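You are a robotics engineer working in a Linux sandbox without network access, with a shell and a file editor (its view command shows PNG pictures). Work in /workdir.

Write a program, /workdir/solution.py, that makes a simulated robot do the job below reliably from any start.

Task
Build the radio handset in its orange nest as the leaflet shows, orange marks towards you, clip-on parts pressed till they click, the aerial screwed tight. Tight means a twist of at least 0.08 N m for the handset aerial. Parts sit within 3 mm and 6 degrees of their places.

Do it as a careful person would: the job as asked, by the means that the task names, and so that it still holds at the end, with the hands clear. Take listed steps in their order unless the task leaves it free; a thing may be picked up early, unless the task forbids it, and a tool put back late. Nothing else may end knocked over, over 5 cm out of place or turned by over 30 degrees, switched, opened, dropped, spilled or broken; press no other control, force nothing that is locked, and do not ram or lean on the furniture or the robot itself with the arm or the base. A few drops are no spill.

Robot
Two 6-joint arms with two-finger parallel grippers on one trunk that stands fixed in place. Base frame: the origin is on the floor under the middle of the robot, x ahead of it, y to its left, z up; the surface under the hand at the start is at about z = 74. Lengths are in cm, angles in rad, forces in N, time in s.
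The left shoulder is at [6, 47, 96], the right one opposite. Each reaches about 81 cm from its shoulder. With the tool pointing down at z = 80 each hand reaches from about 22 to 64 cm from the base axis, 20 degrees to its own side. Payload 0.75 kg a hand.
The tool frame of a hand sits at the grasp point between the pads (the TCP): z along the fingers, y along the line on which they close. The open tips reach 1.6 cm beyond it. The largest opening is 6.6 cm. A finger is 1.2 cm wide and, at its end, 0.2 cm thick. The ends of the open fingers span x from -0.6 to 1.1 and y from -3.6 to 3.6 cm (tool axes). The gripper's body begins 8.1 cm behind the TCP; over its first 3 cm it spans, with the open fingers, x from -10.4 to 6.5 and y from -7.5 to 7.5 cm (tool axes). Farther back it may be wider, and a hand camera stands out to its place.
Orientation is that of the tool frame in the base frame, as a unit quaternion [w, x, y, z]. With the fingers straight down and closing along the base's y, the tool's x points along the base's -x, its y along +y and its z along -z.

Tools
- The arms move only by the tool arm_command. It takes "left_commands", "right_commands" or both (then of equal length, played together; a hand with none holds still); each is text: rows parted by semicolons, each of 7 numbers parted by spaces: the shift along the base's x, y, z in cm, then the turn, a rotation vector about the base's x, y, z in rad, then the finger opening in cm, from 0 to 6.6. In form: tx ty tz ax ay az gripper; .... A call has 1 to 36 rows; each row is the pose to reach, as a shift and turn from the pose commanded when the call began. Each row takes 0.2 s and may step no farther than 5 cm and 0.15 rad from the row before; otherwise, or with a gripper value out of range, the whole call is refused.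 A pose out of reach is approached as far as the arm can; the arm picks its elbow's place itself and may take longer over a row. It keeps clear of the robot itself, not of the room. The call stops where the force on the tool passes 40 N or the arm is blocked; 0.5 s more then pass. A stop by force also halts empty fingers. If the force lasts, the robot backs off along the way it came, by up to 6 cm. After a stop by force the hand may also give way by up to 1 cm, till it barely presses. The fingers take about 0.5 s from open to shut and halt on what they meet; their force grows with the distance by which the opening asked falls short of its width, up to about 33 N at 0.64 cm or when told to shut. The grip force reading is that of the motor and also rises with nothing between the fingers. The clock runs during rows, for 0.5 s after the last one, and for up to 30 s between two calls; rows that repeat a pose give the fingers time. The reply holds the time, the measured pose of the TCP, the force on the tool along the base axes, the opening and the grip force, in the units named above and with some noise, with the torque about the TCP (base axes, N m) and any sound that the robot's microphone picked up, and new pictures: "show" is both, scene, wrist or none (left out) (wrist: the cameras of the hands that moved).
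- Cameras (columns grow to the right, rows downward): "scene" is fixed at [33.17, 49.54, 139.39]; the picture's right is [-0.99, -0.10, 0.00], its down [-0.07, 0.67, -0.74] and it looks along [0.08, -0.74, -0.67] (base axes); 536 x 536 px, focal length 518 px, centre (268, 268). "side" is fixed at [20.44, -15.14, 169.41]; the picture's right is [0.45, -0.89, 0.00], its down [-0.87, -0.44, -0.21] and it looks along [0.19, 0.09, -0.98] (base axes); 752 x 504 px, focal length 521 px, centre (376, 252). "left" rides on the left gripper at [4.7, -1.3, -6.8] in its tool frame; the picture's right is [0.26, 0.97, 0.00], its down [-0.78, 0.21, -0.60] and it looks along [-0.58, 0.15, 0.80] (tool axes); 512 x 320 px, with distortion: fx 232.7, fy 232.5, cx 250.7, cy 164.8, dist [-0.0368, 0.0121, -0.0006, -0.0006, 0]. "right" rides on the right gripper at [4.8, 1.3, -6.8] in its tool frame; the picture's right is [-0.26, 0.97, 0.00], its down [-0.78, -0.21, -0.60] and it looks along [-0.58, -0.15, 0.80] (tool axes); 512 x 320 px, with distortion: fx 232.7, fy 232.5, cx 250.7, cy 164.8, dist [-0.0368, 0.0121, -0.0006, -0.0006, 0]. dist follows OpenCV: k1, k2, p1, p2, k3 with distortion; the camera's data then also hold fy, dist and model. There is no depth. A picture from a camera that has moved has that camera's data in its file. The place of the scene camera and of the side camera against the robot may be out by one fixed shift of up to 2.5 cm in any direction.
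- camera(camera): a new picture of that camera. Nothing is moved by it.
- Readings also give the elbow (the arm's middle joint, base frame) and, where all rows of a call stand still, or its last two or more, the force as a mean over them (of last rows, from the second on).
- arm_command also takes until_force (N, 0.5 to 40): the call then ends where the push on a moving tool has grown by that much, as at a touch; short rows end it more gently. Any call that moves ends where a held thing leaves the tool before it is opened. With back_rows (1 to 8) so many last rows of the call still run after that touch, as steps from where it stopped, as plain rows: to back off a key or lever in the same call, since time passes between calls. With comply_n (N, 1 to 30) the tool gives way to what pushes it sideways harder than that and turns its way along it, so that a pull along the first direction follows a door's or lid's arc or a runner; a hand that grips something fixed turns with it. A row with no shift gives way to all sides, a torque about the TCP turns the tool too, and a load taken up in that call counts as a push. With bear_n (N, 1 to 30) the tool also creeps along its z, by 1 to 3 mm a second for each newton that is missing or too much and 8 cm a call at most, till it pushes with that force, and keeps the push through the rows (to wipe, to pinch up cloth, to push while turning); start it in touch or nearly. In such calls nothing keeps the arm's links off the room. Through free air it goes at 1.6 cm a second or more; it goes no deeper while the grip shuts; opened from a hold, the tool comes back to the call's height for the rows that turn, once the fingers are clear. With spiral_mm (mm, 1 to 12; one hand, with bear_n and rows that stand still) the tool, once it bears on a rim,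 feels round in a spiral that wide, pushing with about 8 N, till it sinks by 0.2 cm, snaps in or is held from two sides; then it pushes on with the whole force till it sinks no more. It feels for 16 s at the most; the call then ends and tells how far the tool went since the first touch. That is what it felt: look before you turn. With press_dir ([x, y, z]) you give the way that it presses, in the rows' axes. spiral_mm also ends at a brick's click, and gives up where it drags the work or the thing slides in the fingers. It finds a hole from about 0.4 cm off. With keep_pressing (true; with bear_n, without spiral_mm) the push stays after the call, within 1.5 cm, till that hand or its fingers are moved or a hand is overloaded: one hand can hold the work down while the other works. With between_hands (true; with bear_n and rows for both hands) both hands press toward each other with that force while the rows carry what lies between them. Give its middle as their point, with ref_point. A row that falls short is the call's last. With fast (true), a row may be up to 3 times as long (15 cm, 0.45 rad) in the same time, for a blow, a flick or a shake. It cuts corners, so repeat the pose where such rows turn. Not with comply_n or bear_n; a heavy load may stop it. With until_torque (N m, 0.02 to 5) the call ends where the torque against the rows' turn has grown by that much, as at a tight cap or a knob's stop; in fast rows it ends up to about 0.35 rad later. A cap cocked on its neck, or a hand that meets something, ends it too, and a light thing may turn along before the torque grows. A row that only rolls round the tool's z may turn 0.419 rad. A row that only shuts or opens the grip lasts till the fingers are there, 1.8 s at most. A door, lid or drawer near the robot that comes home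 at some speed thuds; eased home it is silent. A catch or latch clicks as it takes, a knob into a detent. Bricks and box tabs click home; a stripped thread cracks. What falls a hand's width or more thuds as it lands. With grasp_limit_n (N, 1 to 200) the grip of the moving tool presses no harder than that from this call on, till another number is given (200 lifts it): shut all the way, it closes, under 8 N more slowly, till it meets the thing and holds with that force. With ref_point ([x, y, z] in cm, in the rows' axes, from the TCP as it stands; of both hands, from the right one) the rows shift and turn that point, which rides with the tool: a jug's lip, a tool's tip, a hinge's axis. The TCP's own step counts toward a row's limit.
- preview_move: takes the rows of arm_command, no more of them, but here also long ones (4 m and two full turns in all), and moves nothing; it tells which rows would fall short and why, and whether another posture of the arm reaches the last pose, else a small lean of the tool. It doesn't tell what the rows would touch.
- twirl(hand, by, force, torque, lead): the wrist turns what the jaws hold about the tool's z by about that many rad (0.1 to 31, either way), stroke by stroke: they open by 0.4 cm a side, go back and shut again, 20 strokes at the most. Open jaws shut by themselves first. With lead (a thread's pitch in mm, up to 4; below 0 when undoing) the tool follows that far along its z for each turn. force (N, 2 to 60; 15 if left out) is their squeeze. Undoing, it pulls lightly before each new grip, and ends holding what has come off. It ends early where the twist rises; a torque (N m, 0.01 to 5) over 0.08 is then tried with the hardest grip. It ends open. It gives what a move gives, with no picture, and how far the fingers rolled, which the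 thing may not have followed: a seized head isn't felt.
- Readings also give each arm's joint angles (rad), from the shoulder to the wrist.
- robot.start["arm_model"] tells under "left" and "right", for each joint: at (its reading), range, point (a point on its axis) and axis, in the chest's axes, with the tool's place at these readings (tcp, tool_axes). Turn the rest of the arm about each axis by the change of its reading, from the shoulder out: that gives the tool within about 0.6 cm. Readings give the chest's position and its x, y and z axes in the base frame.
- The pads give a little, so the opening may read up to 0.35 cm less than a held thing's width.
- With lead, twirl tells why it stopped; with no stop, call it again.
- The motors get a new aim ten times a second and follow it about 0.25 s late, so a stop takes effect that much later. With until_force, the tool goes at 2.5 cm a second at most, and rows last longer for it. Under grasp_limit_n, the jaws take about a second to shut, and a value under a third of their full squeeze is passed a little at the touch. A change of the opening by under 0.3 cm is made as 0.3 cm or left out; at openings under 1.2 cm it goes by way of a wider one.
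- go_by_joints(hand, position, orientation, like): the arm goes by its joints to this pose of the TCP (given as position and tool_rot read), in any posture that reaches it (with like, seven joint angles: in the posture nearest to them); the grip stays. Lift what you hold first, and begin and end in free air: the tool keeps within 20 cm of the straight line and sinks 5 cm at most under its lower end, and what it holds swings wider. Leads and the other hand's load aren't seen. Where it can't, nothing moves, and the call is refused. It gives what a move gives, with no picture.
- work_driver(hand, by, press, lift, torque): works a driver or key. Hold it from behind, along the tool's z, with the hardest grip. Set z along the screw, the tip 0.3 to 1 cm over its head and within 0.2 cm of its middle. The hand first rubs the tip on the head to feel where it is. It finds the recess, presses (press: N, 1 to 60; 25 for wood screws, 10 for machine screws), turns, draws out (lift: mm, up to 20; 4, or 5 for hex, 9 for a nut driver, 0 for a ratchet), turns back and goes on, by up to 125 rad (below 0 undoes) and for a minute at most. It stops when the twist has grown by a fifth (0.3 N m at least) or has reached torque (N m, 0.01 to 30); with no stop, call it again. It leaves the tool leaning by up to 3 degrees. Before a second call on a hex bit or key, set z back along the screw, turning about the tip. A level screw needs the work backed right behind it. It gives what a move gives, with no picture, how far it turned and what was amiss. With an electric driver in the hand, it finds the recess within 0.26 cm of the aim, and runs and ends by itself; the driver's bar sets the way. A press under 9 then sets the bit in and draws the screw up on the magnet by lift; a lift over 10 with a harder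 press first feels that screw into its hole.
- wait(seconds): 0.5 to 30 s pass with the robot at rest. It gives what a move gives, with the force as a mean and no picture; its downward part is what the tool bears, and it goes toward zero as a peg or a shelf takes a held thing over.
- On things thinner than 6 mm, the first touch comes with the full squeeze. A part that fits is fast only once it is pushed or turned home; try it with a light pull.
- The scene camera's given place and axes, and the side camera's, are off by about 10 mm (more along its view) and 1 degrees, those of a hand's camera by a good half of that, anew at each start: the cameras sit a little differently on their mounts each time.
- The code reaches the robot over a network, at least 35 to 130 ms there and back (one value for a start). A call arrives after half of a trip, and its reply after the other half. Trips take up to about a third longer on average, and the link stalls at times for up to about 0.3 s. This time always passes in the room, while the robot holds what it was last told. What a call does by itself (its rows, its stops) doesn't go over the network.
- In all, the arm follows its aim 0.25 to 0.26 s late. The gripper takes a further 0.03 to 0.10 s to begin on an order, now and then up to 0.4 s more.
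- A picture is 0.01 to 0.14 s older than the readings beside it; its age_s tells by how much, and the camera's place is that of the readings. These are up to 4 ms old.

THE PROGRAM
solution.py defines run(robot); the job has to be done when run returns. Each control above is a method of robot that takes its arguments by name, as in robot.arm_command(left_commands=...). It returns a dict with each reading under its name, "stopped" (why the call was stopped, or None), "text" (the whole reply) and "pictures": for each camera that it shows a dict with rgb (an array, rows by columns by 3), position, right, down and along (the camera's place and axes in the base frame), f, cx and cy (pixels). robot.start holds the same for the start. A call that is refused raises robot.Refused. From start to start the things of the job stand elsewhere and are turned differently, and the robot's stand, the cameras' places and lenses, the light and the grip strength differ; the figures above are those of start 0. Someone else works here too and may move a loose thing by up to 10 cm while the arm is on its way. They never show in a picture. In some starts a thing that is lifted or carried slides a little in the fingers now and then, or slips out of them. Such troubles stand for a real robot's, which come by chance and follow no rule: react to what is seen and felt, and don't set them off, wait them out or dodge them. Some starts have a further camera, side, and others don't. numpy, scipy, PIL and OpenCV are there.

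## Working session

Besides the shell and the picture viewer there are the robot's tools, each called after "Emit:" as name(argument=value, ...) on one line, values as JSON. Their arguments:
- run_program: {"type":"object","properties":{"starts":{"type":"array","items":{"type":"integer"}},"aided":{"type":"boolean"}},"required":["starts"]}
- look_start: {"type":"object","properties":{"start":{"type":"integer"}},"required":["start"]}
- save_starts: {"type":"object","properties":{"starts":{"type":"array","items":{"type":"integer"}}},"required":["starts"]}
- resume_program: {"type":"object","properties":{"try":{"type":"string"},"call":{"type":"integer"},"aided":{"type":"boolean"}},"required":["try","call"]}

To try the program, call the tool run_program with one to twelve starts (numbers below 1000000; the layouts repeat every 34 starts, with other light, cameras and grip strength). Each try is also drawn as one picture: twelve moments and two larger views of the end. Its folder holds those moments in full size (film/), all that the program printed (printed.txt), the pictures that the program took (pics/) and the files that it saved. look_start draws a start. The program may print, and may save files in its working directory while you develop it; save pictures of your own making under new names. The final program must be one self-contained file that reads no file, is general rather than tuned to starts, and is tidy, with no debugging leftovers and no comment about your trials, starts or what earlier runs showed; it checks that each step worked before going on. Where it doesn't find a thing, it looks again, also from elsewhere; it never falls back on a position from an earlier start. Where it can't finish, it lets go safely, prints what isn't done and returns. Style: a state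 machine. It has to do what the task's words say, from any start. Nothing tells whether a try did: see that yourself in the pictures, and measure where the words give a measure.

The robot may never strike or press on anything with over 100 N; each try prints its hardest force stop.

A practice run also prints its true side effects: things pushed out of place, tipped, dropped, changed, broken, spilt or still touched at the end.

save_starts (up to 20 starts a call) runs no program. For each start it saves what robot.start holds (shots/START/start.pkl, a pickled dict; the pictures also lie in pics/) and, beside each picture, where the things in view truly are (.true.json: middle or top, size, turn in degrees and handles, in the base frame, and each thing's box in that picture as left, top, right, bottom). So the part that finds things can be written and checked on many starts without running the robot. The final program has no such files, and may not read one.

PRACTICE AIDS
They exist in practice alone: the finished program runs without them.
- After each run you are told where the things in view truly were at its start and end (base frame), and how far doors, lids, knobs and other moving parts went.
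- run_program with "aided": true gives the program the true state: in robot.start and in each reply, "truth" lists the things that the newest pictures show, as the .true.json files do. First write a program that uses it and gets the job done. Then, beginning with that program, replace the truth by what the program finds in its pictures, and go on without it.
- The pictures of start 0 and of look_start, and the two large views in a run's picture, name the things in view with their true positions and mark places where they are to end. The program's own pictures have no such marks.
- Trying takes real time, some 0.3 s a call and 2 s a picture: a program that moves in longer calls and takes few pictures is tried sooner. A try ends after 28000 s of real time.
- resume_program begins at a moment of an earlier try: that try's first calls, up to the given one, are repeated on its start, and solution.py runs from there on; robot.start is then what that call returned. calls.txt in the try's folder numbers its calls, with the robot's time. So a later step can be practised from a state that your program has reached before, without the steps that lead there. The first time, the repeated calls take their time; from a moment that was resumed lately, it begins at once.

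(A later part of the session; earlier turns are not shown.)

```bash
cd /workdir; cat src/30_vision.py src/35_hand.py src/40_arm.py
```

```text
# ---------------------------------------------------------------- matching shapes to pictures

# What rises across an outline towards the inside of a thing of each paint, as weights of red, green and blue.
RISES = np.array([(0, 0, 0), (-.33, -.33, -.33), (.33, .33, .33), (1, -.2, -.8), (.55, .45, -1), (-.8, 1, -.2),
                  (-.65, -.35, 1), (1, -.6, -.4), (-.8, .1, 1)], np.float32)
# The middle and half width of the hues from orange to red, in degrees.
HUES = ((21, 11), (47, 12), (140, 35), (220, 25), (354, 13))
FARTHEST = 40


class View:
    """One picture, white-balanced, with its lens."""

    def __init__(self, picture):
        rgb = np.asarray(picture['rgb'], np.float32)
        coarse = cv2.resize(rgb, None, fx=0.125, fy=0.125, interpolation=cv2.INTER_AREA).reshape(-1, 3)
        grey = coarse[np.ptp(coarse, axis=1) < 0.3 * coarse.max(axis=1)]
        grey = grey if len(grey) > 50 else coarse
        bright = grey[grey.sum(axis=1) >= np.percentile(grey.sum(axis=1), 70)]
        self.rgb = rgb / np.maximum(np.median(bright, axis=0), 1).astype(np.float32)
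        self.size = np.array(rgb.shape[1::-1])
        self.focal = np.array([picture['f'], picture.get('fy', picture['f'])], float)
        self.middle = np.array([picture['cx'], picture['cy']], float) - PIXEL_ORIGIN
        self.lens = np.array(picture.get('dist', np.zeros(5)), float)
        self.told = frame(squared_up(np.array([picture[k] for k in ('right', 'down', 'along')], float).T),
                          picture['position'])
        self.blocked = np.zeros(rgb.shape[:2], np.uint8)

    def project(self, points):
        """Pixels of points that are given in the camera's axes."""
        flat = points[..., :2] / np.maximum(points[..., 2:], 0.3)
        x, y = flat[..., 0], flat[..., 1]
        k1, k2, p1, p2 = self.lens[:4]
        r2 = np.minimum(x * x + y * y, 3.0)
        scale = 1 + r2 * (k1 + r2 * k2)
        bent = np.stack([x * scale + 2 * p1 * x * y + p2 * (r2 + 2 * x * x),
                         y * scale + 2 * p2 * x * y + p1 * (r2 + 2 * y * y)], -1)
        return bent * self.focal + self.middle

    def rays(self, pixels):
        matrix = np.array([[self.focal[0], 0, self.middle[0]], [0, self.focal[1], self.middle[1]], [0, 0, 1]])
        flat = cv2.undistortPoints(np.asarray(pixels, float).reshape(-1, 1, 2), matrix, self.lens).reshape(-1, 2)
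        return np.c_[flat, np.ones(len(flat))]

    def on_level(self, pixels, z):
        """Where the rays through these pixels meet the level z."""
        rays = self.rays(pixels) @ self.pose[:3, :3].T
        return self.pose[:3, 3] + rays * ((z - self.pose[2, 3]) / np.minimum(rays[:, 2:], -1e-3))

    def shows(self, pixels, border=3):
        inside = ((pixels >= border) & (pixels <= self.size - 1 - border)).all(axis=-1)
        spots = np.clip(np.round(pixels), 0, self.size - 1).astype(int)
        return inside & (self.blocked[spots[..., 1], spots[..., 0]] == 0)

    def sample(self, pixels, image=None):
        pixels = np.asarray(pixels, np.float32)
        flat = pixels.reshape(len(pixels), -1, 2)
        out = cv2.remap(self.rgb if image is None else image, flat, None, cv2.INTER_LINEAR, borderMode=cv2.BORDER_REPLICATE)
        return out.reshape(pixels.shape[:-1] + out.shape[2:])

    @cached_property
    def paints(self):
        """For each pixel and paint, how well the one suits the other (0 to 1)."""
        soft = cv2.GaussianBlur(self.rgb, (0, 0), 0.8)
        hue, value = cv2.cvtColor(soft, cv2.COLOR_RGB2HSV)[..., 0], soft.max(axis=2)
        vivid = np.clip((np.ptp(soft, axis=2) / (value + 0.1) - 0.17) / 0.18, 0, 1)
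        greys = [np.clip(level / 0.2, 0, 1) * (1 - vivid) for level in (0.62 - value, value - 0.42)]
        tints = [np.clip(1.5 - np.abs((hue - middle + 180) % 360 - 180) / width, 0, 1) * vivid for middle, width in HUES]
        return np.stack([1 - vivid, *greys, *tints], -1)

    @cached_property
    def slopes(self):
        """The gradient against the local brightness, with a border: its products xx, xy, yy, and what it is for each paint."""
        soft = cv2.GaussianBlur(self.rgb, (0, 0), 1.2)
        level = cv2.GaussianBlur(self.rgb.max(axis=2), (0, 0), 3)[..., None] + 0.15
        dx, dy = (cv2.copyMakeBorder(cv2.Sobel(soft, cv2.CV_32F, *d, scale=0.125) / level, *[FARTHEST] * 4, cv2.BORDER_CONSTANT)
                  for d in ((1, 0), (0, 1)))
        third = np.full(3, 1 / 3, np.float32)
        return ((dx * dx) @ third, (dx * dy) @ third, (dy * dy) @ third), (dx @ RISES.T, dy @ RISES.T)

    @cached_property
    def hidden(self):
        return np.pad(self.blocked > 0, FARTHEST, constant_values=True)


@dataclass
class Edges:
    """The edge points of a shape that a view should show."""
    index: np.ndarray
    points: np.ndarray
    pixels: np.ndarray
    normals: np.ndarray
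    paints: np.ndarray
    weights: np.ndarray


@dataclass
class Match:
    """A shape's pose in the camera's axes, the share and number of edge points that agree, and their information."""
    pose: np.ndarray
    share: float = 0.0
    count: float = 0.0
    information: np.ndarray = field(default_factory=lambda: np.zeros((6, 6)))


def visible_edges(view, shape, pose, screens=(), most=700):
    """screens are other (shape, pose) that may stand in front."""
    table, eye = shape.table, inverse(pose)[:3, 3]
    sight = unit(eye - table[:, :3])
    one, other = (sight * table[:, 6:9]).sum(axis=1), (sight * table[:, 9:12]).sum(axis=1)
    crease = table[:, 12]
    outline = ((one > 0) != (other > 0)) & (crease >= 0)
    keep = outline | ((crease > 0) & (one > 0.05) & (other > 0.05)) | ((crease < 0) & (one > 0.15))
    keep &= np.abs((sight * table[:, 3:6]).sum(axis=1)) < 0.95
    seen = apply(pose, table[:, :3])
    index = np.flatnonzero(keep & (seen[:, 2] > 2) & view.shows(view.project(seen)))
    index = index[::1 + len(index) // (3 * most)]
    index = index[~shape.hides(eye, table[index, :3] + 0.02 * sight[index])]
    for screen, place in screens:
        back = inverse(place)
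        index = index[~screen.hides(back[:3, 3], apply(back, seen[index]), grow=0.1)]
    index = index[::1 + len(index) // most]
    rows, seen = table[index], seen[index]
    pixels = view.project(seen)
    along = view.project(seen + 0.01 * rows[:, 3:6] @ pose[:3, :3].T) - pixels
    normals = unit(along[:, ::-1] * [1, -1])
    outward = np.where(crease[index, None] < 0, rows[:, 9:12], rows[:, 6:9] + rows[:, 9:12])
    normals *= np.sign(((view.project(seen + 0.01 * outward @ pose[:3, :3].T) - pixels) * normals).sum(axis=1, keepdims=True))
    bounding = outline[index] | (crease[index] < 0)
    return Edges(index, rows[:, :3], pixels, normals, rows[:, 13].astype(int) * bounding,
                 np.where(bounding, 1.0, 0.5 * crease[index]))


def edge_strength(plain, rise, paints):
    """How well a gradient along the outward normal, of this size and this rise of the paint, suits an edge."""
    return np.where(paints[:, None] > 0, np.maximum(0.3 * plain - rise, 0), plain)


def edge_offsets(view, edges, reach):
    """How far along its normal each edge truly lies, and how clear it is (0 to 1)."""
    step = 0.5 if reach < 4 else 1.0
    across = np.arange(-np.ceil(reach / step) * step - 1.5, np.ceil(reach / step) * step + 1.51, step)
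    normals = edges.normals[:, None, None]
    spots = (edges.pixels[:, None, None] + across[None, :, None, None] * normals
             + np.array([-1.5, -0.5, 0.5, 1.5])[None, None, :, None] * normals[..., ::-1] * [1, -1])
    colours = view.sample(spots).mean(axis=2)
    span = int(round(2 / step))
    level = colours.max(axis=2).mean(axis=1)[:, None, None] + 0.15
    slope = (colours[:, span:] - colours[:, :-span]) / level
    strength = edge_strength(np.linalg.norm(slope, axis=2) / np.sqrt(3), (slope @ RISES[edges.paints, :, None])[..., 0], edges.paints)
    before, here, after = strength[:, :-2], strength[:, 1:-1], strength[:, 2:]
    places = across[span // 2 + 1:-span // 2 - 1]
    peaks = np.where((here >= before) & (here > after), here, 0)
    best = (np.sqrt(peaks) * np.exp(-0.5 * (places / reach) ** 2)).argmax(axis=1)
    pick = np.arange(len(best)), best
    bend = np.minimum(before[pick] - 2 * here[pick] + after[pick], -1e-6)
    offsets = places[best] + step * np.clip(0.5 * (before[pick] - after[pick]) / bend, -0.5, 0.5)
    clear = np.clip((peaks[pick] - 0.025) / 0.07, 0, 1)
    return offsets, clear * view.shows(edges.pixels + offsets[:, None] * edges.normals, 2)


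def edge_jacobian(view, edges, pose):
    """How each edge moves along its normal as the pose is nudged."""
    seen = apply(pose, edges.points)
    scaled = edges.normals * view.focal / seen[:, 2:]
    pull = np.c_[scaled, -(scaled * seen[:, :2]).sum(axis=1) / seen[:, 2]] @ pose[:3, :3]
    return np.c_[np.cross(edges.points, pull), pull]


def firmness(pose, axes, turns, shifts, about=(0, 0, 0)):
    """Information that holds a pose within these spreads, along axes (given like the pose), about a point of its own."""
    own = pose[:3, :3].T @ axes
    mix = np.zeros((6, 6))
    mix[:3, :3] = mix[3:, 3:] = own.T
    mix[3:, :3] = own.T @ np.cross(np.eye(3), np.asarray(about, float)).T
    return mix.T @ np.diag(1 / np.square(np.r_[np.broadcast_to(turns, 3), np.broadcast_to(shifts, 3)])) @ mix


def refine(view, shape, pose, prior, firm, screens=(), reaches=(6, 4, 2.5, 1.5, 1.5)):
    """Moves the pose till the shape's edges lie on the picture's, held towards the prior by firm."""
    match = Match(pose)
    for reach in reaches:
        edges = visible_edges(view, shape, pose, screens)
        if len(edges.index) < 8:
            return Match(pose)
        offsets, clear = edge_offsets(view, edges, reach)
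        jacobian = edge_jacobian(view, edges, pose)
        pulled, step = gap(pose, prior), np.zeros(6)
        spread = 0.5 + 0.2 * reach
        for width in (1.5 * reach, reach, max(0.6 * reach, 1.0)):
            left = offsets - jacobian @ step
            weights = clear * edges.weights / (1 + (2 * left / width) ** 2) ** 2 / spread ** 2
            information = jacobian.T @ (jacobian * weights[:, None])
            step = np.linalg.solve(information + firm, jacobian.T @ (weights * offsets) + firm @ pulled)
        pose = nudge(pose, step)
        agree = (edges.weights * clear * np.exp(-0.5 * ((offsets - jacobian @ step) / 0.7) ** 2)).sum()
        match = Match(pose, agree / edges.weights.sum(), agree, information)
    return match


def slide_search(view, shape, pose, radius, screens=()):
    """The best fit among sideways shifts by up to radius pixels, as (score, pose)."""
    edges = visible_edges(view, shape, pose, screens, most=130)
    if len(edges.index) < 8:
        return 0.0, pose
    radius = int(min(radius, FARTHEST))
    step = 2 if radius < 20 else 3
    span = np.arange(-(radius // step) * step, radius + 1, step)
    moves = np.stack(np.meshgrid(span, span), -1).reshape(-1, 2)
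    strides = [1, view.hidden.shape[1]]
    cells = ((np.round(edges.pixels).astype(int) + FARTHEST) @ strides)[:, None] + moves @ strides
    (xx, xy, yy), (dx, dy) = view.slopes
    x, y = edges.normals.T.astype(np.float32)[..., None]
    plain = np.sqrt(np.abs(x * x * xx.take(cells) + 2 * x * y * xy.take(cells) + y * y * yy.take(cells)))
    painted = cells * len(RISES) + edges.paints[:, None]
    strength = np.tanh(edge_strength(plain, x * dx.take(painted) + y * dy.take(painted), edges.paints) / 0.05)
    scores = edges.weights @ np.where(view.hidden.take(cells), 0.2, strength) / edges.weights.sum()
    best = (scores - 0.04 * (moves ** 2).sum(axis=1) / radius ** 2).argmax()
    middle = apply(pose, edges.points).mean(axis=0)
    ray = view.rays(view.project(middle) + moves[best])[0]
    return scores[best], shift(*(ray * middle[2] - middle)) @ pose


def paint_agreement(view, shape, pose, screens=()):
    """How well the shape's paints are seen where they should be (0 to 1); None where none is in view."""
    dots, eye = np.array(shape.dots).reshape(-1, 7), inverse(pose)[:3, 3]
    sight, seen = unit(eye - dots[:, :3]), apply(pose, dots[:, :3])
    shown = ((sight * dots[:, 3:6]).sum(axis=1) > 0.2) & view.shows(view.project(seen))
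    shown &= ~shape.hides(eye, dots[:, :3] + 0.05 * dots[:, 3:6])
    for screen, place in screens:
        back = inverse(place)
        shown &= ~screen.hides(back[:3, 3], apply(back, seen))
    if not shown.any():
        return None
    columns, rows = np.round(view.project(seen[shown])).astype(int).T
    paints = dots[shown, 6].astype(int)
    suits = view.paints[rows, columns, paints]
    return np.mean([suits[paints == paint].mean() for paint in np.unique(paints)])
# ---------------------------------------------------------------- the gripper

TIP = 1.6
PAD_X = 0.34
# Sections of a finger: z, then its span along x and, from the pad outwards, along y.
FINGER = np.array([(TIP, -0.154, 0.833, 0.0, 0.162), (-0.9, -1.019, 1.343, 0.232, 1.245), (-2.2, -1.6, 1.6, 0.25, 1.85),
                   (-5.5, -3.4, 1.6, 0.25, 2.0)])
KNUCKLE = np.array([(-3.0, -1.0, 1.8, 0.6, 3.4), (-5.5, -3.0, 2.0, 0.6, 4.0)])
# The corners of the open gripper that the robot keeps clear of its own trunk.
CORNERS = np.array([*product((-1.8, 1.9), (-3.7, 3.7), [TIP]), *product((-2.0, 2.0), (-5.5, 5.5), [-4.0]),
                    *product((-3.4, 6.5), (-8.1, 0, 8.1), [-8.1]), *product([6.5], (-3, 3), [-5.6]), *product([-10.4], (-3, 3), [-11])])


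def section(row, width, side):
    z, x0, x1, y0, y1 = row
    return np.array([(x0, y0, z), (x1, y0, z), (x1, y1, z), (x0, y1, z)]) * [1, side, 1] + side * width / 2 * Y


def finger_shape(width):
    """The outlines of the fingers' ends."""
    shape = Shape()
    for side in (-1, 1):
        tip, root = (section(row, width, side) for row in FINGER[:2])
        shape.solid(np.vstack([tip, root]))
        normals = unit(np.cross(tip - root, np.roll(root, -1, axis=0) - root))
        normals *= np.sign((normals * (root - shape.corners[-1].mean(axis=0))).sum(axis=1, keepdims=True))
        for k in range(4):
            shape.edge(tip[k], root[k], normals[k - 1], normals[k], 'dark', 0)
            shape.edge(tip[k], tip[(k + 1) % 4], normals[k], Z, 'dark', 0)
    return shape


def lattice(xs, ys, zs, spacing):
    return np.array(list(product(*(np.linspace(a, b, int(np.ceil((b - a) / spacing)) + 1) for a, b in (xs, ys, zs)))))


def finger_points(rows, count, width, opening):
    """Points on the space that both fingers sweep between two widths."""
    steps = np.linspace(0, 1, count)[:, None]
    return np.array([(x, side * y, z) for z, x0, x1, y0, y1 in rows[0] + steps * (rows[1] - rows[0])
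                     for x in (x0, (x0 + x1) / 2, x1) for y in (width / 2 + y0, opening / 2 + y1) for side in (-1, 1)])


@cache
def gripper_points(width, opening):
    """The gripper's surface, in three groups from the fingertips to the body."""
    around = np.linspace(0, 2 * np.pi, 12, endpoint=False)
    wrist = [(4 * np.cos(a), 4 * np.sin(a), z) for a in around for z in (-13, -16, -19, -22)]
    return (finger_points(FINGER[:2], 7, width, opening),
            np.vstack([finger_points(rows, 4, width, opening) for rows in (FINGER[1:3], FINGER[2:], KNUCKLE)]),
            np.vstack([lattice((-10.4, 6.5), (-7.5, 7.5), (-8.1, -8.1), 1.9), lattice((3.0, 6.4), (-3.4, 3.4), (-7.0, -5.6), 1.7), wrist]))


def block_fingers(view, mount, width):
    """Marks the pixels that the fingers cover."""
    for side, rows in product((-1, 1), (FINGER[:2], FINGER[1:3], FINGER[2:], KNUCKLE)):
        corners = np.vstack([section(row, width, side) for row in rows])
        pixels = view.project(apply(inverse(mount), corners))
        cv2.fillConvexPoly(view.blocked, cv2.convexHull(np.round(pixels).astype(np.int32)), 1)
    view.blocked = cv2.dilate(view.blocked, cv2.getStructuringElement(cv2.MORPH_ELLIPSE, (7, 7)))


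def find_mount(view, told, width):
    """Where the camera truly sits on the gripper, from the fingers in its picture."""
    shape, prior = finger_shape(width), inverse(told)
    firm = firmness(prior, np.eye(3), 0.006, [0.35, 0.35, 0.7], about=told[:3, 3])
    starts = sorted((slide_search(view, shape, shift(z=z) @ prior, 28) for z in np.arange(-1.6, 1.7, 0.4)), key=lambda s: -s[0])
    match = max((refine(view, shape, pose, prior, firm) for _, pose in starts[:3]), key=lambda m: m.share)
    return inverse(match.pose), match.share
# ---------------------------------------------------------------- the arms

SIDES = {'left': 1, 'right': -1}
UPPER_ARM, FOREARM, HAND = np.array([5.955, 0, 30.0]), 30.0, 19.97
CRANK = np.arctan2(UPPER_ARM[0], UPPER_ARM[2])
LOWEST = np.array([-2.9, -1.7, CRANK + 0.27, -2.9, 0.25, -2.93])
HIGHEST = np.array([2.9, 1.15, 2.9, 2.9, 2.08, 2.93])
DOWN = np.diag([-1.0, 1.0, -1.0])
WIDEST = 6.6

# The joints are springs (N m per rad) that sag under the arm's weight and stick within a band (rad).
STIFFNESS = np.array([90.0, 225.0, 215.0, 48.0, 78.0, 20.0])
SAG_BY_TOOL = np.array([0, 0.15, 0.10, 0.35, 0.35, 0]) * 1e-3
SAG_BY_WRIST = np.array([0, 0.26, 0.23, 0, 0, 0]) * 1e-3
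BAND = np.array([4.3, 2.5, 8.0, 1.5, 1.5, 3.5]) * 1e-3
BAND_BY_SAG = np.array([0, 0.5, 0, 0, 0, 0])


class Setback(Exception):
    """A step did not work out; the message says how."""


def strain(joints):
    """What speaks against postures; without bound where they cannot be taken."""
    room = np.minimum(joints - LOWEST, HIGHEST - joints)
    cost = (np.maximum(0, 1 - room / [0.2, 0.2, 0.25, 0.3, 0.25, 0.25]) ** 2) @ [1, 1, 4, 2, 3, 1] + 0.15 * joints[..., 3] ** 2
    return np.where((room > 0).all(axis=-1), cost, np.inf)


def spins(axis, angles):
    """Rotations about the y (1) or z (2) axis."""
    out = np.zeros(np.shape(angles) + (3, 3))
    a, b = (axis + 1) % 3, (axis + 2) % 3
    out[..., axis, axis] = 1
    out[..., a, a] = out[..., b, b] = np.cos(angles)
    out[..., b, a] = np.sin(angles)
    out[..., a, b] = -out[..., b, a]
    return out


class Linkage:
    """The geometry of one arm: waist, shoulder, elbow, forearm roll, wrist pitch, wrist roll."""

    def __init__(self, side, chest):
        self.shoulder = np.asarray(chest, float) + [6.0, 47.0 * SIDES[side], 0]
        self.signs = np.where([1, 0, 0, 1, 0, 1], -SIDES[side], 1)

    def chain(self, joints):
        """The tool's pose, and a point on and the direction of each joint's axis."""
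        rotation, place, points, axes = np.eye(3), self.shoulder + 0 * joints[..., :3], [], []
        links = (0 * Z, UPPER_ARM, 0 * Z, FOREARM * Z, 0 * Z, HAND * Z)
        for axis, sign, angle, link in zip((2, 1, 1, 2, 1, 2), self.signs, np.transpose(joints), links):
            rotation = rotation @ spins(axis, sign * angle)
            points.append(place)
            axes.append(sign * rotation[..., axis])
            place = place + rotation @ link
        return frame(rotation, place), np.array(points), np.array(axes)

    def tool(self, joints):
        return self.chain(joints)[0]

    def jacobian(self, joints, point=None):
        """How the tool turns, and how a point on it shifts, for each joint (base axes)."""
        tool, points, axes = self.chain(joints)
        return np.c_[axes, np.cross(axes, (tool[:3, 3] if point is None else point) - points)].T

    def solve(self, poses):
        """Joint angles for one tool pose or many; out of reach, the elbow comes out straight."""
        wrist = poses[..., :3, 3] - HAND * poses[..., :3, 2] - self.shoulder
        upper = np.linalg.norm(UPPER_ARM)
        bend = np.arccos(np.clip(((wrist ** 2).sum(axis=-1) - upper ** 2 - FOREARM ** 2) / (2 * upper * FOREARM), -1, 1))
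        waist = np.arctan2(wrist[..., 1], wrist[..., 0])
        lean = (np.arctan2(np.hypot(wrist[..., 0], wrist[..., 1]), wrist[..., 2])
                - np.arctan2(FOREARM * np.sin(bend), upper + FOREARM * np.cos(bend)))
        rest = np.swapaxes(spins(2, waist) @ spins(1, lean + bend), -1, -2) @ poses[..., :3, :3]
        return self.signs * np.stack([waist, lean - CRANK, bend + CRANK, np.arctan2(rest[..., 1, 2], rest[..., 0, 2]),
                                      np.arccos(np.clip(rest[..., 2, 2], -1, 1)),
                                      np.arctan2(rest[..., 2, 1], -rest[..., 2, 0])], -1)

    def sag(self, joints):
        tool, points, axes = self.chain(joints)
        return (SAG_BY_TOOL * np.cross(tool[:3, 3] - points, axes)[:, 2]
                + SAG_BY_WRIST * np.cross(points[4] - points, axes)[:, 2])


class Arm:
    """Moves one arm in the joint angles that its motors read, making up for sag and friction."""

    def __init__(self, robot, side):
        self.robot, self.side = robot, side
        self.linkage = Linkage(side, robot.start['chest position'])
        self.bias, self.lean = np.zeros(6), np.zeros(6)
        self.aim, self.opening = None, WIDEST
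        self.sounds, self.lost = [], True
        self.read(robot.start)

    def read(self, reply):
        self.reply = reply
        joints = np.delete(reply[self.side + '_joint angles'], 2)
        missing = reply[self.side + '_position'] - self.linkage.tool(joints)[:3, 3]
        self.joints = joints + np.linalg.pinv(self.linkage.jacobian(joints)[3:]) @ missing
        self.width = reply[self.side + '_width']
        self.force = np.array(reply.get(self.side + '_mean force', reply[self.side + '_wrist_force']), float)
        if reply.get('heard'):
            self.sounds.append(str(reply['heard']))

    def regain(self):
        """Makes the commanded pose known again; for free air only."""
        aim = np.clip(self.joints - self.linkage.sag(self.joints), LOWEST - 0.1, HIGHEST + 0.1)
        pose = self.linkage.tool(aim)
        self.aim, self.bias, self.lean = aim, np.zeros(6), np.zeros(6)
        with suppress(self.robot.Refused):
            self.read(self.robot.go_by_joints(hand=self.side, position=pose[:3, 3].tolist(), like=np.insert(aim, 2, 0).tolist(),
                                              orientation=np.roll(Rotation.from_matrix(pose[:3, :3]).as_quat(), 1).tolist()))
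            self.lost = False

    def aim_for(self, joints, lean):
        sag = self.linkage.sag(joints)
        return joints - sag - self.bias + lean * (BAND + BAND_BY_SAG * np.abs(sag))

    def send(self, aims, openings=None, **options):
        """Commands these joint angles, a row each, or more rows where the step is too long for one."""
        rows, before = [], self.aim
        for aim, opening in zip(aims, np.broadcast_to(self.opening if openings is None else openings, len(aims))):
            step = np.linalg.norm(gap(self.linkage.tool(before), self.linkage.tool(aim)).reshape(2, 3), axis=1)
            count = int(max(step / [0.145, 4.8])) + 1
            rows += [(before + (aim - before) * k / count, opening) for k in range(1, count + 1)]
            before = aim
        while rows:
            now, rows = rows[:36], rows[36:]
            origin = self.linkage.tool(self.aim)
            poses = [self.linkage.tool(aim) for aim, _ in now]
            text = ';'.join(' '.join(f'{number:.5f}' for number in (*(pose - origin)[:3, 3],
                                                                    *rotvec(pose[:3, :3] @ origin[:3, :3].T), opening))
                            for pose, (_, opening) in zip(poses, now))
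            self.read(self.robot.arm_command(**{self.side + '_commands': text}, **({} if rows else options)))
            self.aim, self.opening = now[-1]
            if self.reply['stopped']:
                self.aim, self.lost = self.aim_for(self.joints, 0), True
                if 'until_torque' in options and 'torque' in self.reply['stopped']:
                    return
                raise Setback(f'the {self.side} arm was stopped: {self.reply["stopped"]}')

    def follow(self, path, openings=None, **options):
        """Goes through these joint angles, leaning on each joint the way that it has to go."""
        aims, before = [], self.joints
        for joints in path:
            self.lean = np.clip(self.lean + (joints - before) / 0.001, -1, 1)
            aims.append(self.aim_for(joints, self.lean))
            before = joints
        self.send(aims, openings, **options)

    def give(self, joints, force, point=None, torque=(0, 0, 0)):
        """By how much the joints yield when the tool pushes with this force at a point."""
        return self.linkage.jacobian(joints, point).T @ np.r_[torque, np.asarray(force) / 100] / STIFFNESS
```

```bash
cd /workdir; cat src/45_belief.py src/50_plan.py
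```

```text
# ---------------------------------------------------------------- what is known, and how well


class Calibration:
    """What an arm's readings miss: joint offsets, flex under its weight, play that changes as it moves, the gripper's seat."""

    PLAY = np.array([3.0, 3.0, 3.0, 5.0, 5.0, 5.0]) * 1e-3
    SPREADS = np.r_[[0.03] * 6, [1.0] * 6, PLAY, [0.006] * 3, [0.1] * 3]

    def __init__(self, linkage, mount):
        self.linkage, self.mount = linkage, mount
        self.values = np.zeros(24)
        self.seen_from = None

    def correct(self, step):
        self.values = self.values + step

    def error(self, joints):
        offsets, flex, play, _ = self.values.reshape(4, 6)
        return offsets + flex * self.linkage.sag(joints) + play

    def tool(self, joints):
        return nudge(self.linkage.tool(joints + self.error(joints)), self.values[18:])

    def joints_for(self, tools, near=None):
        """The readings at which the tool truly takes one pose, or roughly many poses like those near these readings."""
        joints = self.linkage.solve(tools @ inverse(nudge(np.eye(4), self.values[18:])))
        return joints - self.error(joints - self.error(joints) if near is None else near)

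    def sensitivity(self, joints, pose):
        """How a thing that rides with the tool is nudged by each of the values."""
        by_joints = np.kron(np.eye(2), pose[:3, :3].T) @ self.linkage.jacobian(joints + self.error(joints), pose[:3, 3])
        return np.c_[by_joints, by_joints * self.linkage.sag(joints), by_joints, carried(inverse(self.tool(joints)) @ pose)]


class Belief:
    """A Kalman filter over the arms' calibrations and the poses of the nest and the parts."""

    FLOOR = np.diag(np.square([0.002] * 3 + [0.015] * 3))

    def __init__(self):
        self.cov, self.slots = np.zeros((0, 0)), {}

    def reset(self, member, cov):
        """From now on the member is known this well, and apart from all else."""
        if member not in self.slots:
            self.slots[member] = slice(len(self.cov), len(self.cov) + len(cov))
            self.cov = np.pad(self.cov, (0, len(cov)))
        slot = self.slots[member]
        self.cov[slot], self.cov[:, slot] = 0, 0
        self.cov[slot, slot] = cov

    def loosen(self, member, cov):
        self.cov[self.slots[member], self.slots[member]] += cov

    def drift(self, calibration, joints):
        """Forgets as much of an arm's play as its way from the last picture to these readings calls for."""
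        if calibration.seen_from is not None:
            way = np.abs(joints - calibration.seen_from)
            kept = np.exp(-(way.max() / 0.6) ** 1.5 - 0.04 * np.tanh(way / 0.003))
            index = self.slots[calibration].start + np.arange(12, 18)
            calibration.values[12:18] *= kept
            self.cov[index] *= kept[:, None]
            self.cov[:, index] *= kept
            self.cov[index, index] += (1 - kept ** 2) * calibration.PLAY ** 2
        calibration.seen_from = joints

    def sensitivity(self, view, body):
        """How the body's pose against the camera is nudged by each unknown."""
        out = np.zeros((6, len(self.cov)))
        out[:, self.slots[body]] = np.eye(6)
        if body.carrier is not view.hand:
            out[:, self.slots[view.hand.calibration]] = -view.hand.calibration.sensitivity(view.joints, body.pose)
            if body.carrier:
                out[:, self.slots[body.carrier]] = carried(body.local)
        return out

    def spread(self, view, body):
        """The covariance of the body's pose against the camera."""
        sensitivity = self.sensitivity(view, body)
        return sensitivity @ self.cov @ sensitivity.T + self.FLOOR

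    def hand_spread(self, view, pose):
        """The covariance, against the camera, that the arm alone gives to a fixed thing seen at this pose."""
        sensitivity, slot = view.hand.calibration.sensitivity(view.joints, view.pose @ pose), self.slots[view.hand.calibration]
        return sensitivity @ self.cov[slot, slot] @ sensitivity.T

    def absorb(self, view, body, match):
        """Takes in a match that was made with the present spread as its prior."""
        sensitivity, firm = self.sensitivity(view, body), np.linalg.inv(self.spread(view, body))
        gain = self.cov @ sensitivity.T @ firm
        before = view.sees(body)
        wanted = sensitivity @ gain @ gap(before, match.pose)
        self.correct(gain @ gap(before, match.pose))
        self.correct(gain @ (wanted - gap(before, view.sees(body))))
        self.cov -= gain @ (np.linalg.inv(firm) - np.linalg.inv(firm + match.information)) @ gain.T
        self.cov = (self.cov + self.cov.T) / 2

    def correct(self, step):
        for member, slot in self.slots.items():
            member.correct(step[slot])
# ---------------------------------------------------------------- planning grasps

PLAY, SEAT_PLAY, STANDOFF = 0.5, 0.3, 3.8
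SKEWS = np.radians([0, -12, 12, -25, 25])
# For fingertips, fingers and body: the margin kept sideways, and the least and an ample height over things.
CLEARANCES = ((0.06, 0.1, 0.3), (0.35, 0.3, 1.0), (0.9, 0.6, 4.0))


@dataclass
class Grasp:
    """The tool's pose in a part's axes, the width between the pads, and what speaks against it."""
    pose: np.ndarray
    width: float
    hold: Hold
    cost: float


@cache
def grasps_of(part):
    """Ways to hold a part; most of those that its symmetry makes of them are left out."""
    grasps = []
    for hold in part.holds:
        spans, found = np.array(hold.spans), []
        width, middle = np.ptp(spans[hold.axis]), spans.mean(axis=1)
        spans[hold.axis] = middle[hold.axis]
        face = lattice(*spans, 0.1)
        area = np.prod(np.delete(np.ptp(spans, axis=1), hold.axis)) / len(face)
        for side, angle, point, depth in product((1, -1) if part.symmetry == 1 else (1,), np.radians(np.arange(0, 360, 7.5)),
                                                 hold.points, (-0.2, 0.0, 0.2, 0.45, 0.8)):
            across = side * np.eye(3)[hold.axis]
            forward = turn(angle * across) @ np.eye(3)[hold.axis - 1]
            rotation = np.c_[np.cross(across, forward), across, forward]
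            pose = frame(rotation, point - rotation @ [PAD_X, 0, TIP - depth])
            x, _, z = apply(inverse(pose), face).T
            covered = area * ((z < TIP) & (z > 0) & (np.abs(x - PAD_X) < 0.5 + 0.25 * (TIP - z))).sum()
            if covered > 0.22:
                cost = hold.cost + 0.5 / covered + 0.12 * (point[0] - part.shape.centre[0]) ** 2
                found += [Grasp(spun(pose, yaw, middle), width, hold, cost) for yaw in hold.yaws]
        gripper = placed(np.array([grasp.pose for grasp in found]), np.vstack(gripper_points(width + 0.1, width + 2 * PLAY)))
        grasps += [grasp for grasp, touches in zip(found, part.shape.holds(gripper, grow=0.02).any(axis=1)) if not touches]
    return grasps


class Relief:
    """How high things stand over the table. Round the bench, leaflets and other kits are taken to rise, except where a part lies."""

    CELL, CORNER, CELLS = 0.125, np.array([12.0, -62.0]), np.array([640, 992])

    def __init__(self, nest, things, clearings):
        self.nest, self.level = nest, nest[2]
        self.xs, self.ys = ((self.CORNER[k] + self.CELL * np.arange(self.CELLS[k])).astype(np.float32) for k in (0, 1))
        x, y = self.xs[:, None] - np.float32(nest[0]), self.ys - np.float32(nest[1])
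        ground = np.maximum(np.clip(2 * (x - 15), 0, 27), np.clip(np.abs(y) - 34.5, 0, 9))
        for place, radius in clearings:
            if place[0] + radius > nest[0] + 15 or abs(place[1] - nest[1]) + radius > 34.5:
                away = np.hypot(self.xs[:, None] - np.float32(place[0]), self.ys - np.float32(place[1]))
                ground = np.minimum(ground, 2 * np.maximum(0, away - np.float32(radius)))
        self.heights, self.grown = ground + np.float32(self.level), {}
        for shape, pose in things:
            for corners in shape.corners:
                corners = apply(pose, corners)
                cells = self.cells(corners)
                low, high = cells.min(axis=0), cells.max(axis=0) + 1
                window = self.heights[low[0]:high[0], low[1]:high[1]]
                outline = cv2.convexHull((cells - low)[:, ::-1].astype(np.int32))
                np.maximum(window, cv2.fillConvexPoly(np.zeros_like(window), outline, float(corners[:, 2].max())), out=window)

    def cells(self, points):
        return np.clip(((points[..., :2] - self.CORNER) / self.CELL).astype(int), 0, self.CELLS - 1)

    def height(self, points, margin):
        """How high the highest thing within the margin of each point stands."""
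        if margin not in self.grown:
            size = 2 * int(np.ceil(margin / self.CELL)) + 1
            self.grown[margin] = cv2.dilate(self.heights, cv2.getStructuringElement(cv2.MORPH_ELLIPSE, (size, size)))
        cells = self.cells(points)
        return self.grown[margin][cells[..., 0], cells[..., 1]]

    def headroom(self, poses, points, margin):
        """For each pose, the least height of the points over all that lies within the margin of them."""
        points = placed(poses, points)
        return (points[..., 2] - self.height(points, margin)).min(axis=1)

    def crowding(self, tools, width, opening, slack=1.0, standoff=0.0):
        """What speaks against tool poses for want of room, also so far before them; without bound where there is none."""
        cost = np.zeros(len(tools))
        for points, (margin, least, ample) in zip(gripper_points(round(width, 1), round(opening, 1)), CLEARANCES):
            left = np.isfinite(cost)
            room = self.headroom(tools[left], points, margin * slack)
            if ample > 1 and standoff:
                room = np.minimum(room, self.headroom(tools[left] @ shift(z=-standoff), points, margin * slack))
            cost[left] += np.where(room > least * slack, 3 * np.maximum(0, 1 - room / ample) ** 2, np.inf)
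        return cost

    @cached_property
    def space(self):
        """How far each place on the bench is from its edge and from the nearest thing."""
        free = (self.heights < self.level + 0.1) & (self.xs[:, None] > self.nest[0] - 20.5) & (self.ys > self.nest[1] - 28)
        return self.CELL * cv2.distanceTransform(free.astype(np.uint8), cv2.DIST_L2, 5)


@dataclass
class Rating:
    """For a part at a pose, and for each hand and grasp: the cost of holding it so, the tool's pose and its opening."""
    pose: np.ndarray
    costs: np.ndarray
    tools: np.ndarray
    openings: np.ndarray


@dataclass
class Move:
    """One hand takes a part up with the tool at reach (the part's axes), and to the target with the tool at drop."""
    side: str
    grasp: Grasp
    reach: np.ndarray
    opening: float
    target: np.ndarray
    drop: np.ndarray
    cost: float


class Planner:
    """Finds the cheapest chain of grasps that takes a part to its seat, by way of free places on the table if need be."""

    REGRASP, HOMES = 7.0, (0, 16, -16)

    def __init__(self, part, hands, slack=1.0, grasps=None):
        self.part, self.hands, self.slack, self.grasps = part, hands, slack, grasps or grasps_of(part)
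        self.poses = np.array([grasp.pose for grasp in self.grasps])
        self.widths = np.array([grasp.width for grasp in self.grasps])
        self.costs = np.array([grasp.cost for grasp in self.grasps])
        self.firm = np.array([grasp.hold.firm for grasp in self.grasps])

    def rate(self, pose, relief, seat=False, skews=(0.0,)):
        """With skews, the fingers may also meet the part askew and turn it as they close."""
        turns = self.part.turns()
        tools = (pose @ turns)[:, None] @ self.poses
        pads = tools[..., :3, :3] @ [PAD_X, 0, TIP - 0.5] + tools[..., :3, 3]
        tools = np.concatenate([frame(turn(skew * Z)) @ tools for skew in skews])
        tools[..., :3, 3] = np.tile(pads, (len(skews), 1, 1)) - tools[..., :3, :3] @ [PAD_X, 0, TIP - 0.5]
        skew = np.abs(np.repeat(skews, len(turns)))[:, None] + 0 * self.widths
        spans = self.widths / np.cos(skew) + 1.6 * np.tan(skew)
        possible = (np.abs(tools[..., 2, 1]) < 0.15) & (tools[..., 2, 2] < -0.5) & (spans < WIDEST - 0.6)
        possible &= self.firm | (not seat)
        openings = np.minimum(spans + 2 * (SEAT_PLAY if seat else PLAY * (0.5 + 0.5 * self.slack)), WIDEST)
        these = tools[possible]
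        tilt = np.arcsin(these[:, 2, 0])
        cost = np.array([hand.postures(these, 6 if seat else 2)[1] for hand in self.hands])
        cost += np.where(tilt < 0, 4.0 if seat else 2.5, 2.0) * tilt ** 2 + 12 * skew[possible]
        sizes = np.c_[np.broadcast_to(self.widths, possible.shape)[possible], openings[possible]]
        for size in np.unique(sizes, axis=0):
            left = (sizes == size).all(axis=1) & np.isfinite(cost).any(axis=0)
            cost[:, left] += relief.crowding(these[left], *size, self.slack, 0 if seat else STANDOFF)
        costs = np.full((len(cost), *possible.shape), np.inf)
        costs[:, possible] = cost
        if seat and self.part.joint == 'thread':
            costs = sum(np.minimum(np.roll(costs, k, axis=1), np.inf if abs(k) < 2 else 15) for k in range(-3, 4)) / 7
        best = costs.argmin(axis=1), np.arange(len(self.grasps))
        return Rating(pose, costs.min(axis=1), tools[best], openings[best])

    def ease(self, pose, relief):
        """The least cost of taking the part up from this pose."""
        return (self.rate(pose, relief, skews=SKEWS).costs + self.costs).min()

    def stops(self, relief):
        """Ratings of the poses in which the part could be laid down."""
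        part, poses = self.part, []
        radius = np.linalg.norm(part.shape.hull - part.shape.centre, axis=1).max()
        x = max(relief.nest[0] - 13, 31)
        for y in self.HOMES:
            cost = (np.hypot(relief.xs[:, None] - x, relief.ys - y) + 4 * np.maximum(0, radius + 3 - relief.space)
                    + 10 * np.maximum(0, 29 + radius / 2 - relief.xs[:, None]))
            row, column = np.unravel_index(cost.argmin(), cost.shape)
            place = np.array([relief.xs[row], relief.ys[column], relief.level])
            for rest in part.rests[:2]:
                for yaw in np.radians(range(0, 360 // part.symmetry if abs(rest[2, 2]) > 0.9 else 360, 15)):
                    pose = part.resting(turn(yaw * Z) @ rest, place)
                    if relief.space[tuple(relief.cells(apply(pose, part.shape.table[::8, :3])).T)].min() > 1.0:
                        poses.append(pose)
        return [self.rate(pose, relief) for pose in poses]

    def link(self, source, target):
        costs = source.costs + target.costs + self.costs
        hand, index = best = np.unravel_index(costs.argmin(), costs.shape)
        return Move(self.hands[hand].side, self.grasps[index], inverse(source.pose) @ source.tools[best], source.openings[best],
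                    target.pose, target.tools[best], costs[best])

    def chain(self, source, relief, seat, later=None):
        """The moves, or none where there is no way; given a later relief, the part is to wait on the table till then."""
        last = self.rate(seat, later or relief, seat=True)
        chains = [] if later else [[self.link(self.rate(source, relief), last)]]
        if chains and chains[0][0].cost < self.REGRASP + 4:
            return chains[0]
        first = self.rate(source, relief, skews=SKEWS)
        if not np.isfinite(first.costs.min() + last.costs.min()):
            return []
        stops = self.stops(relief)
        heads, tails = [self.link(first, stop) for stop in stops], [self.link(stop, last) for stop in stops]
        chains += zip(heads, tails)
        if min(map(self.price, chains), default=np.inf) > 2 * self.REGRASP + 8:
            cheapest = [np.argsort([move.cost for move in moves])[:40] for moves in (heads, tails)]
            chains += [(heads[a], self.link(stops[a], stops[b]), tails[b]) for a, b in product(*cheapest)]
        best = min(chains, key=self.price, default=[])
        return list(best) if np.isfinite(self.price(best)) else []

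    def price(self, chain):
        return sum(move.cost for move in chain) + self.REGRASP * (len(chain) - 1) if chain else np.inf
```

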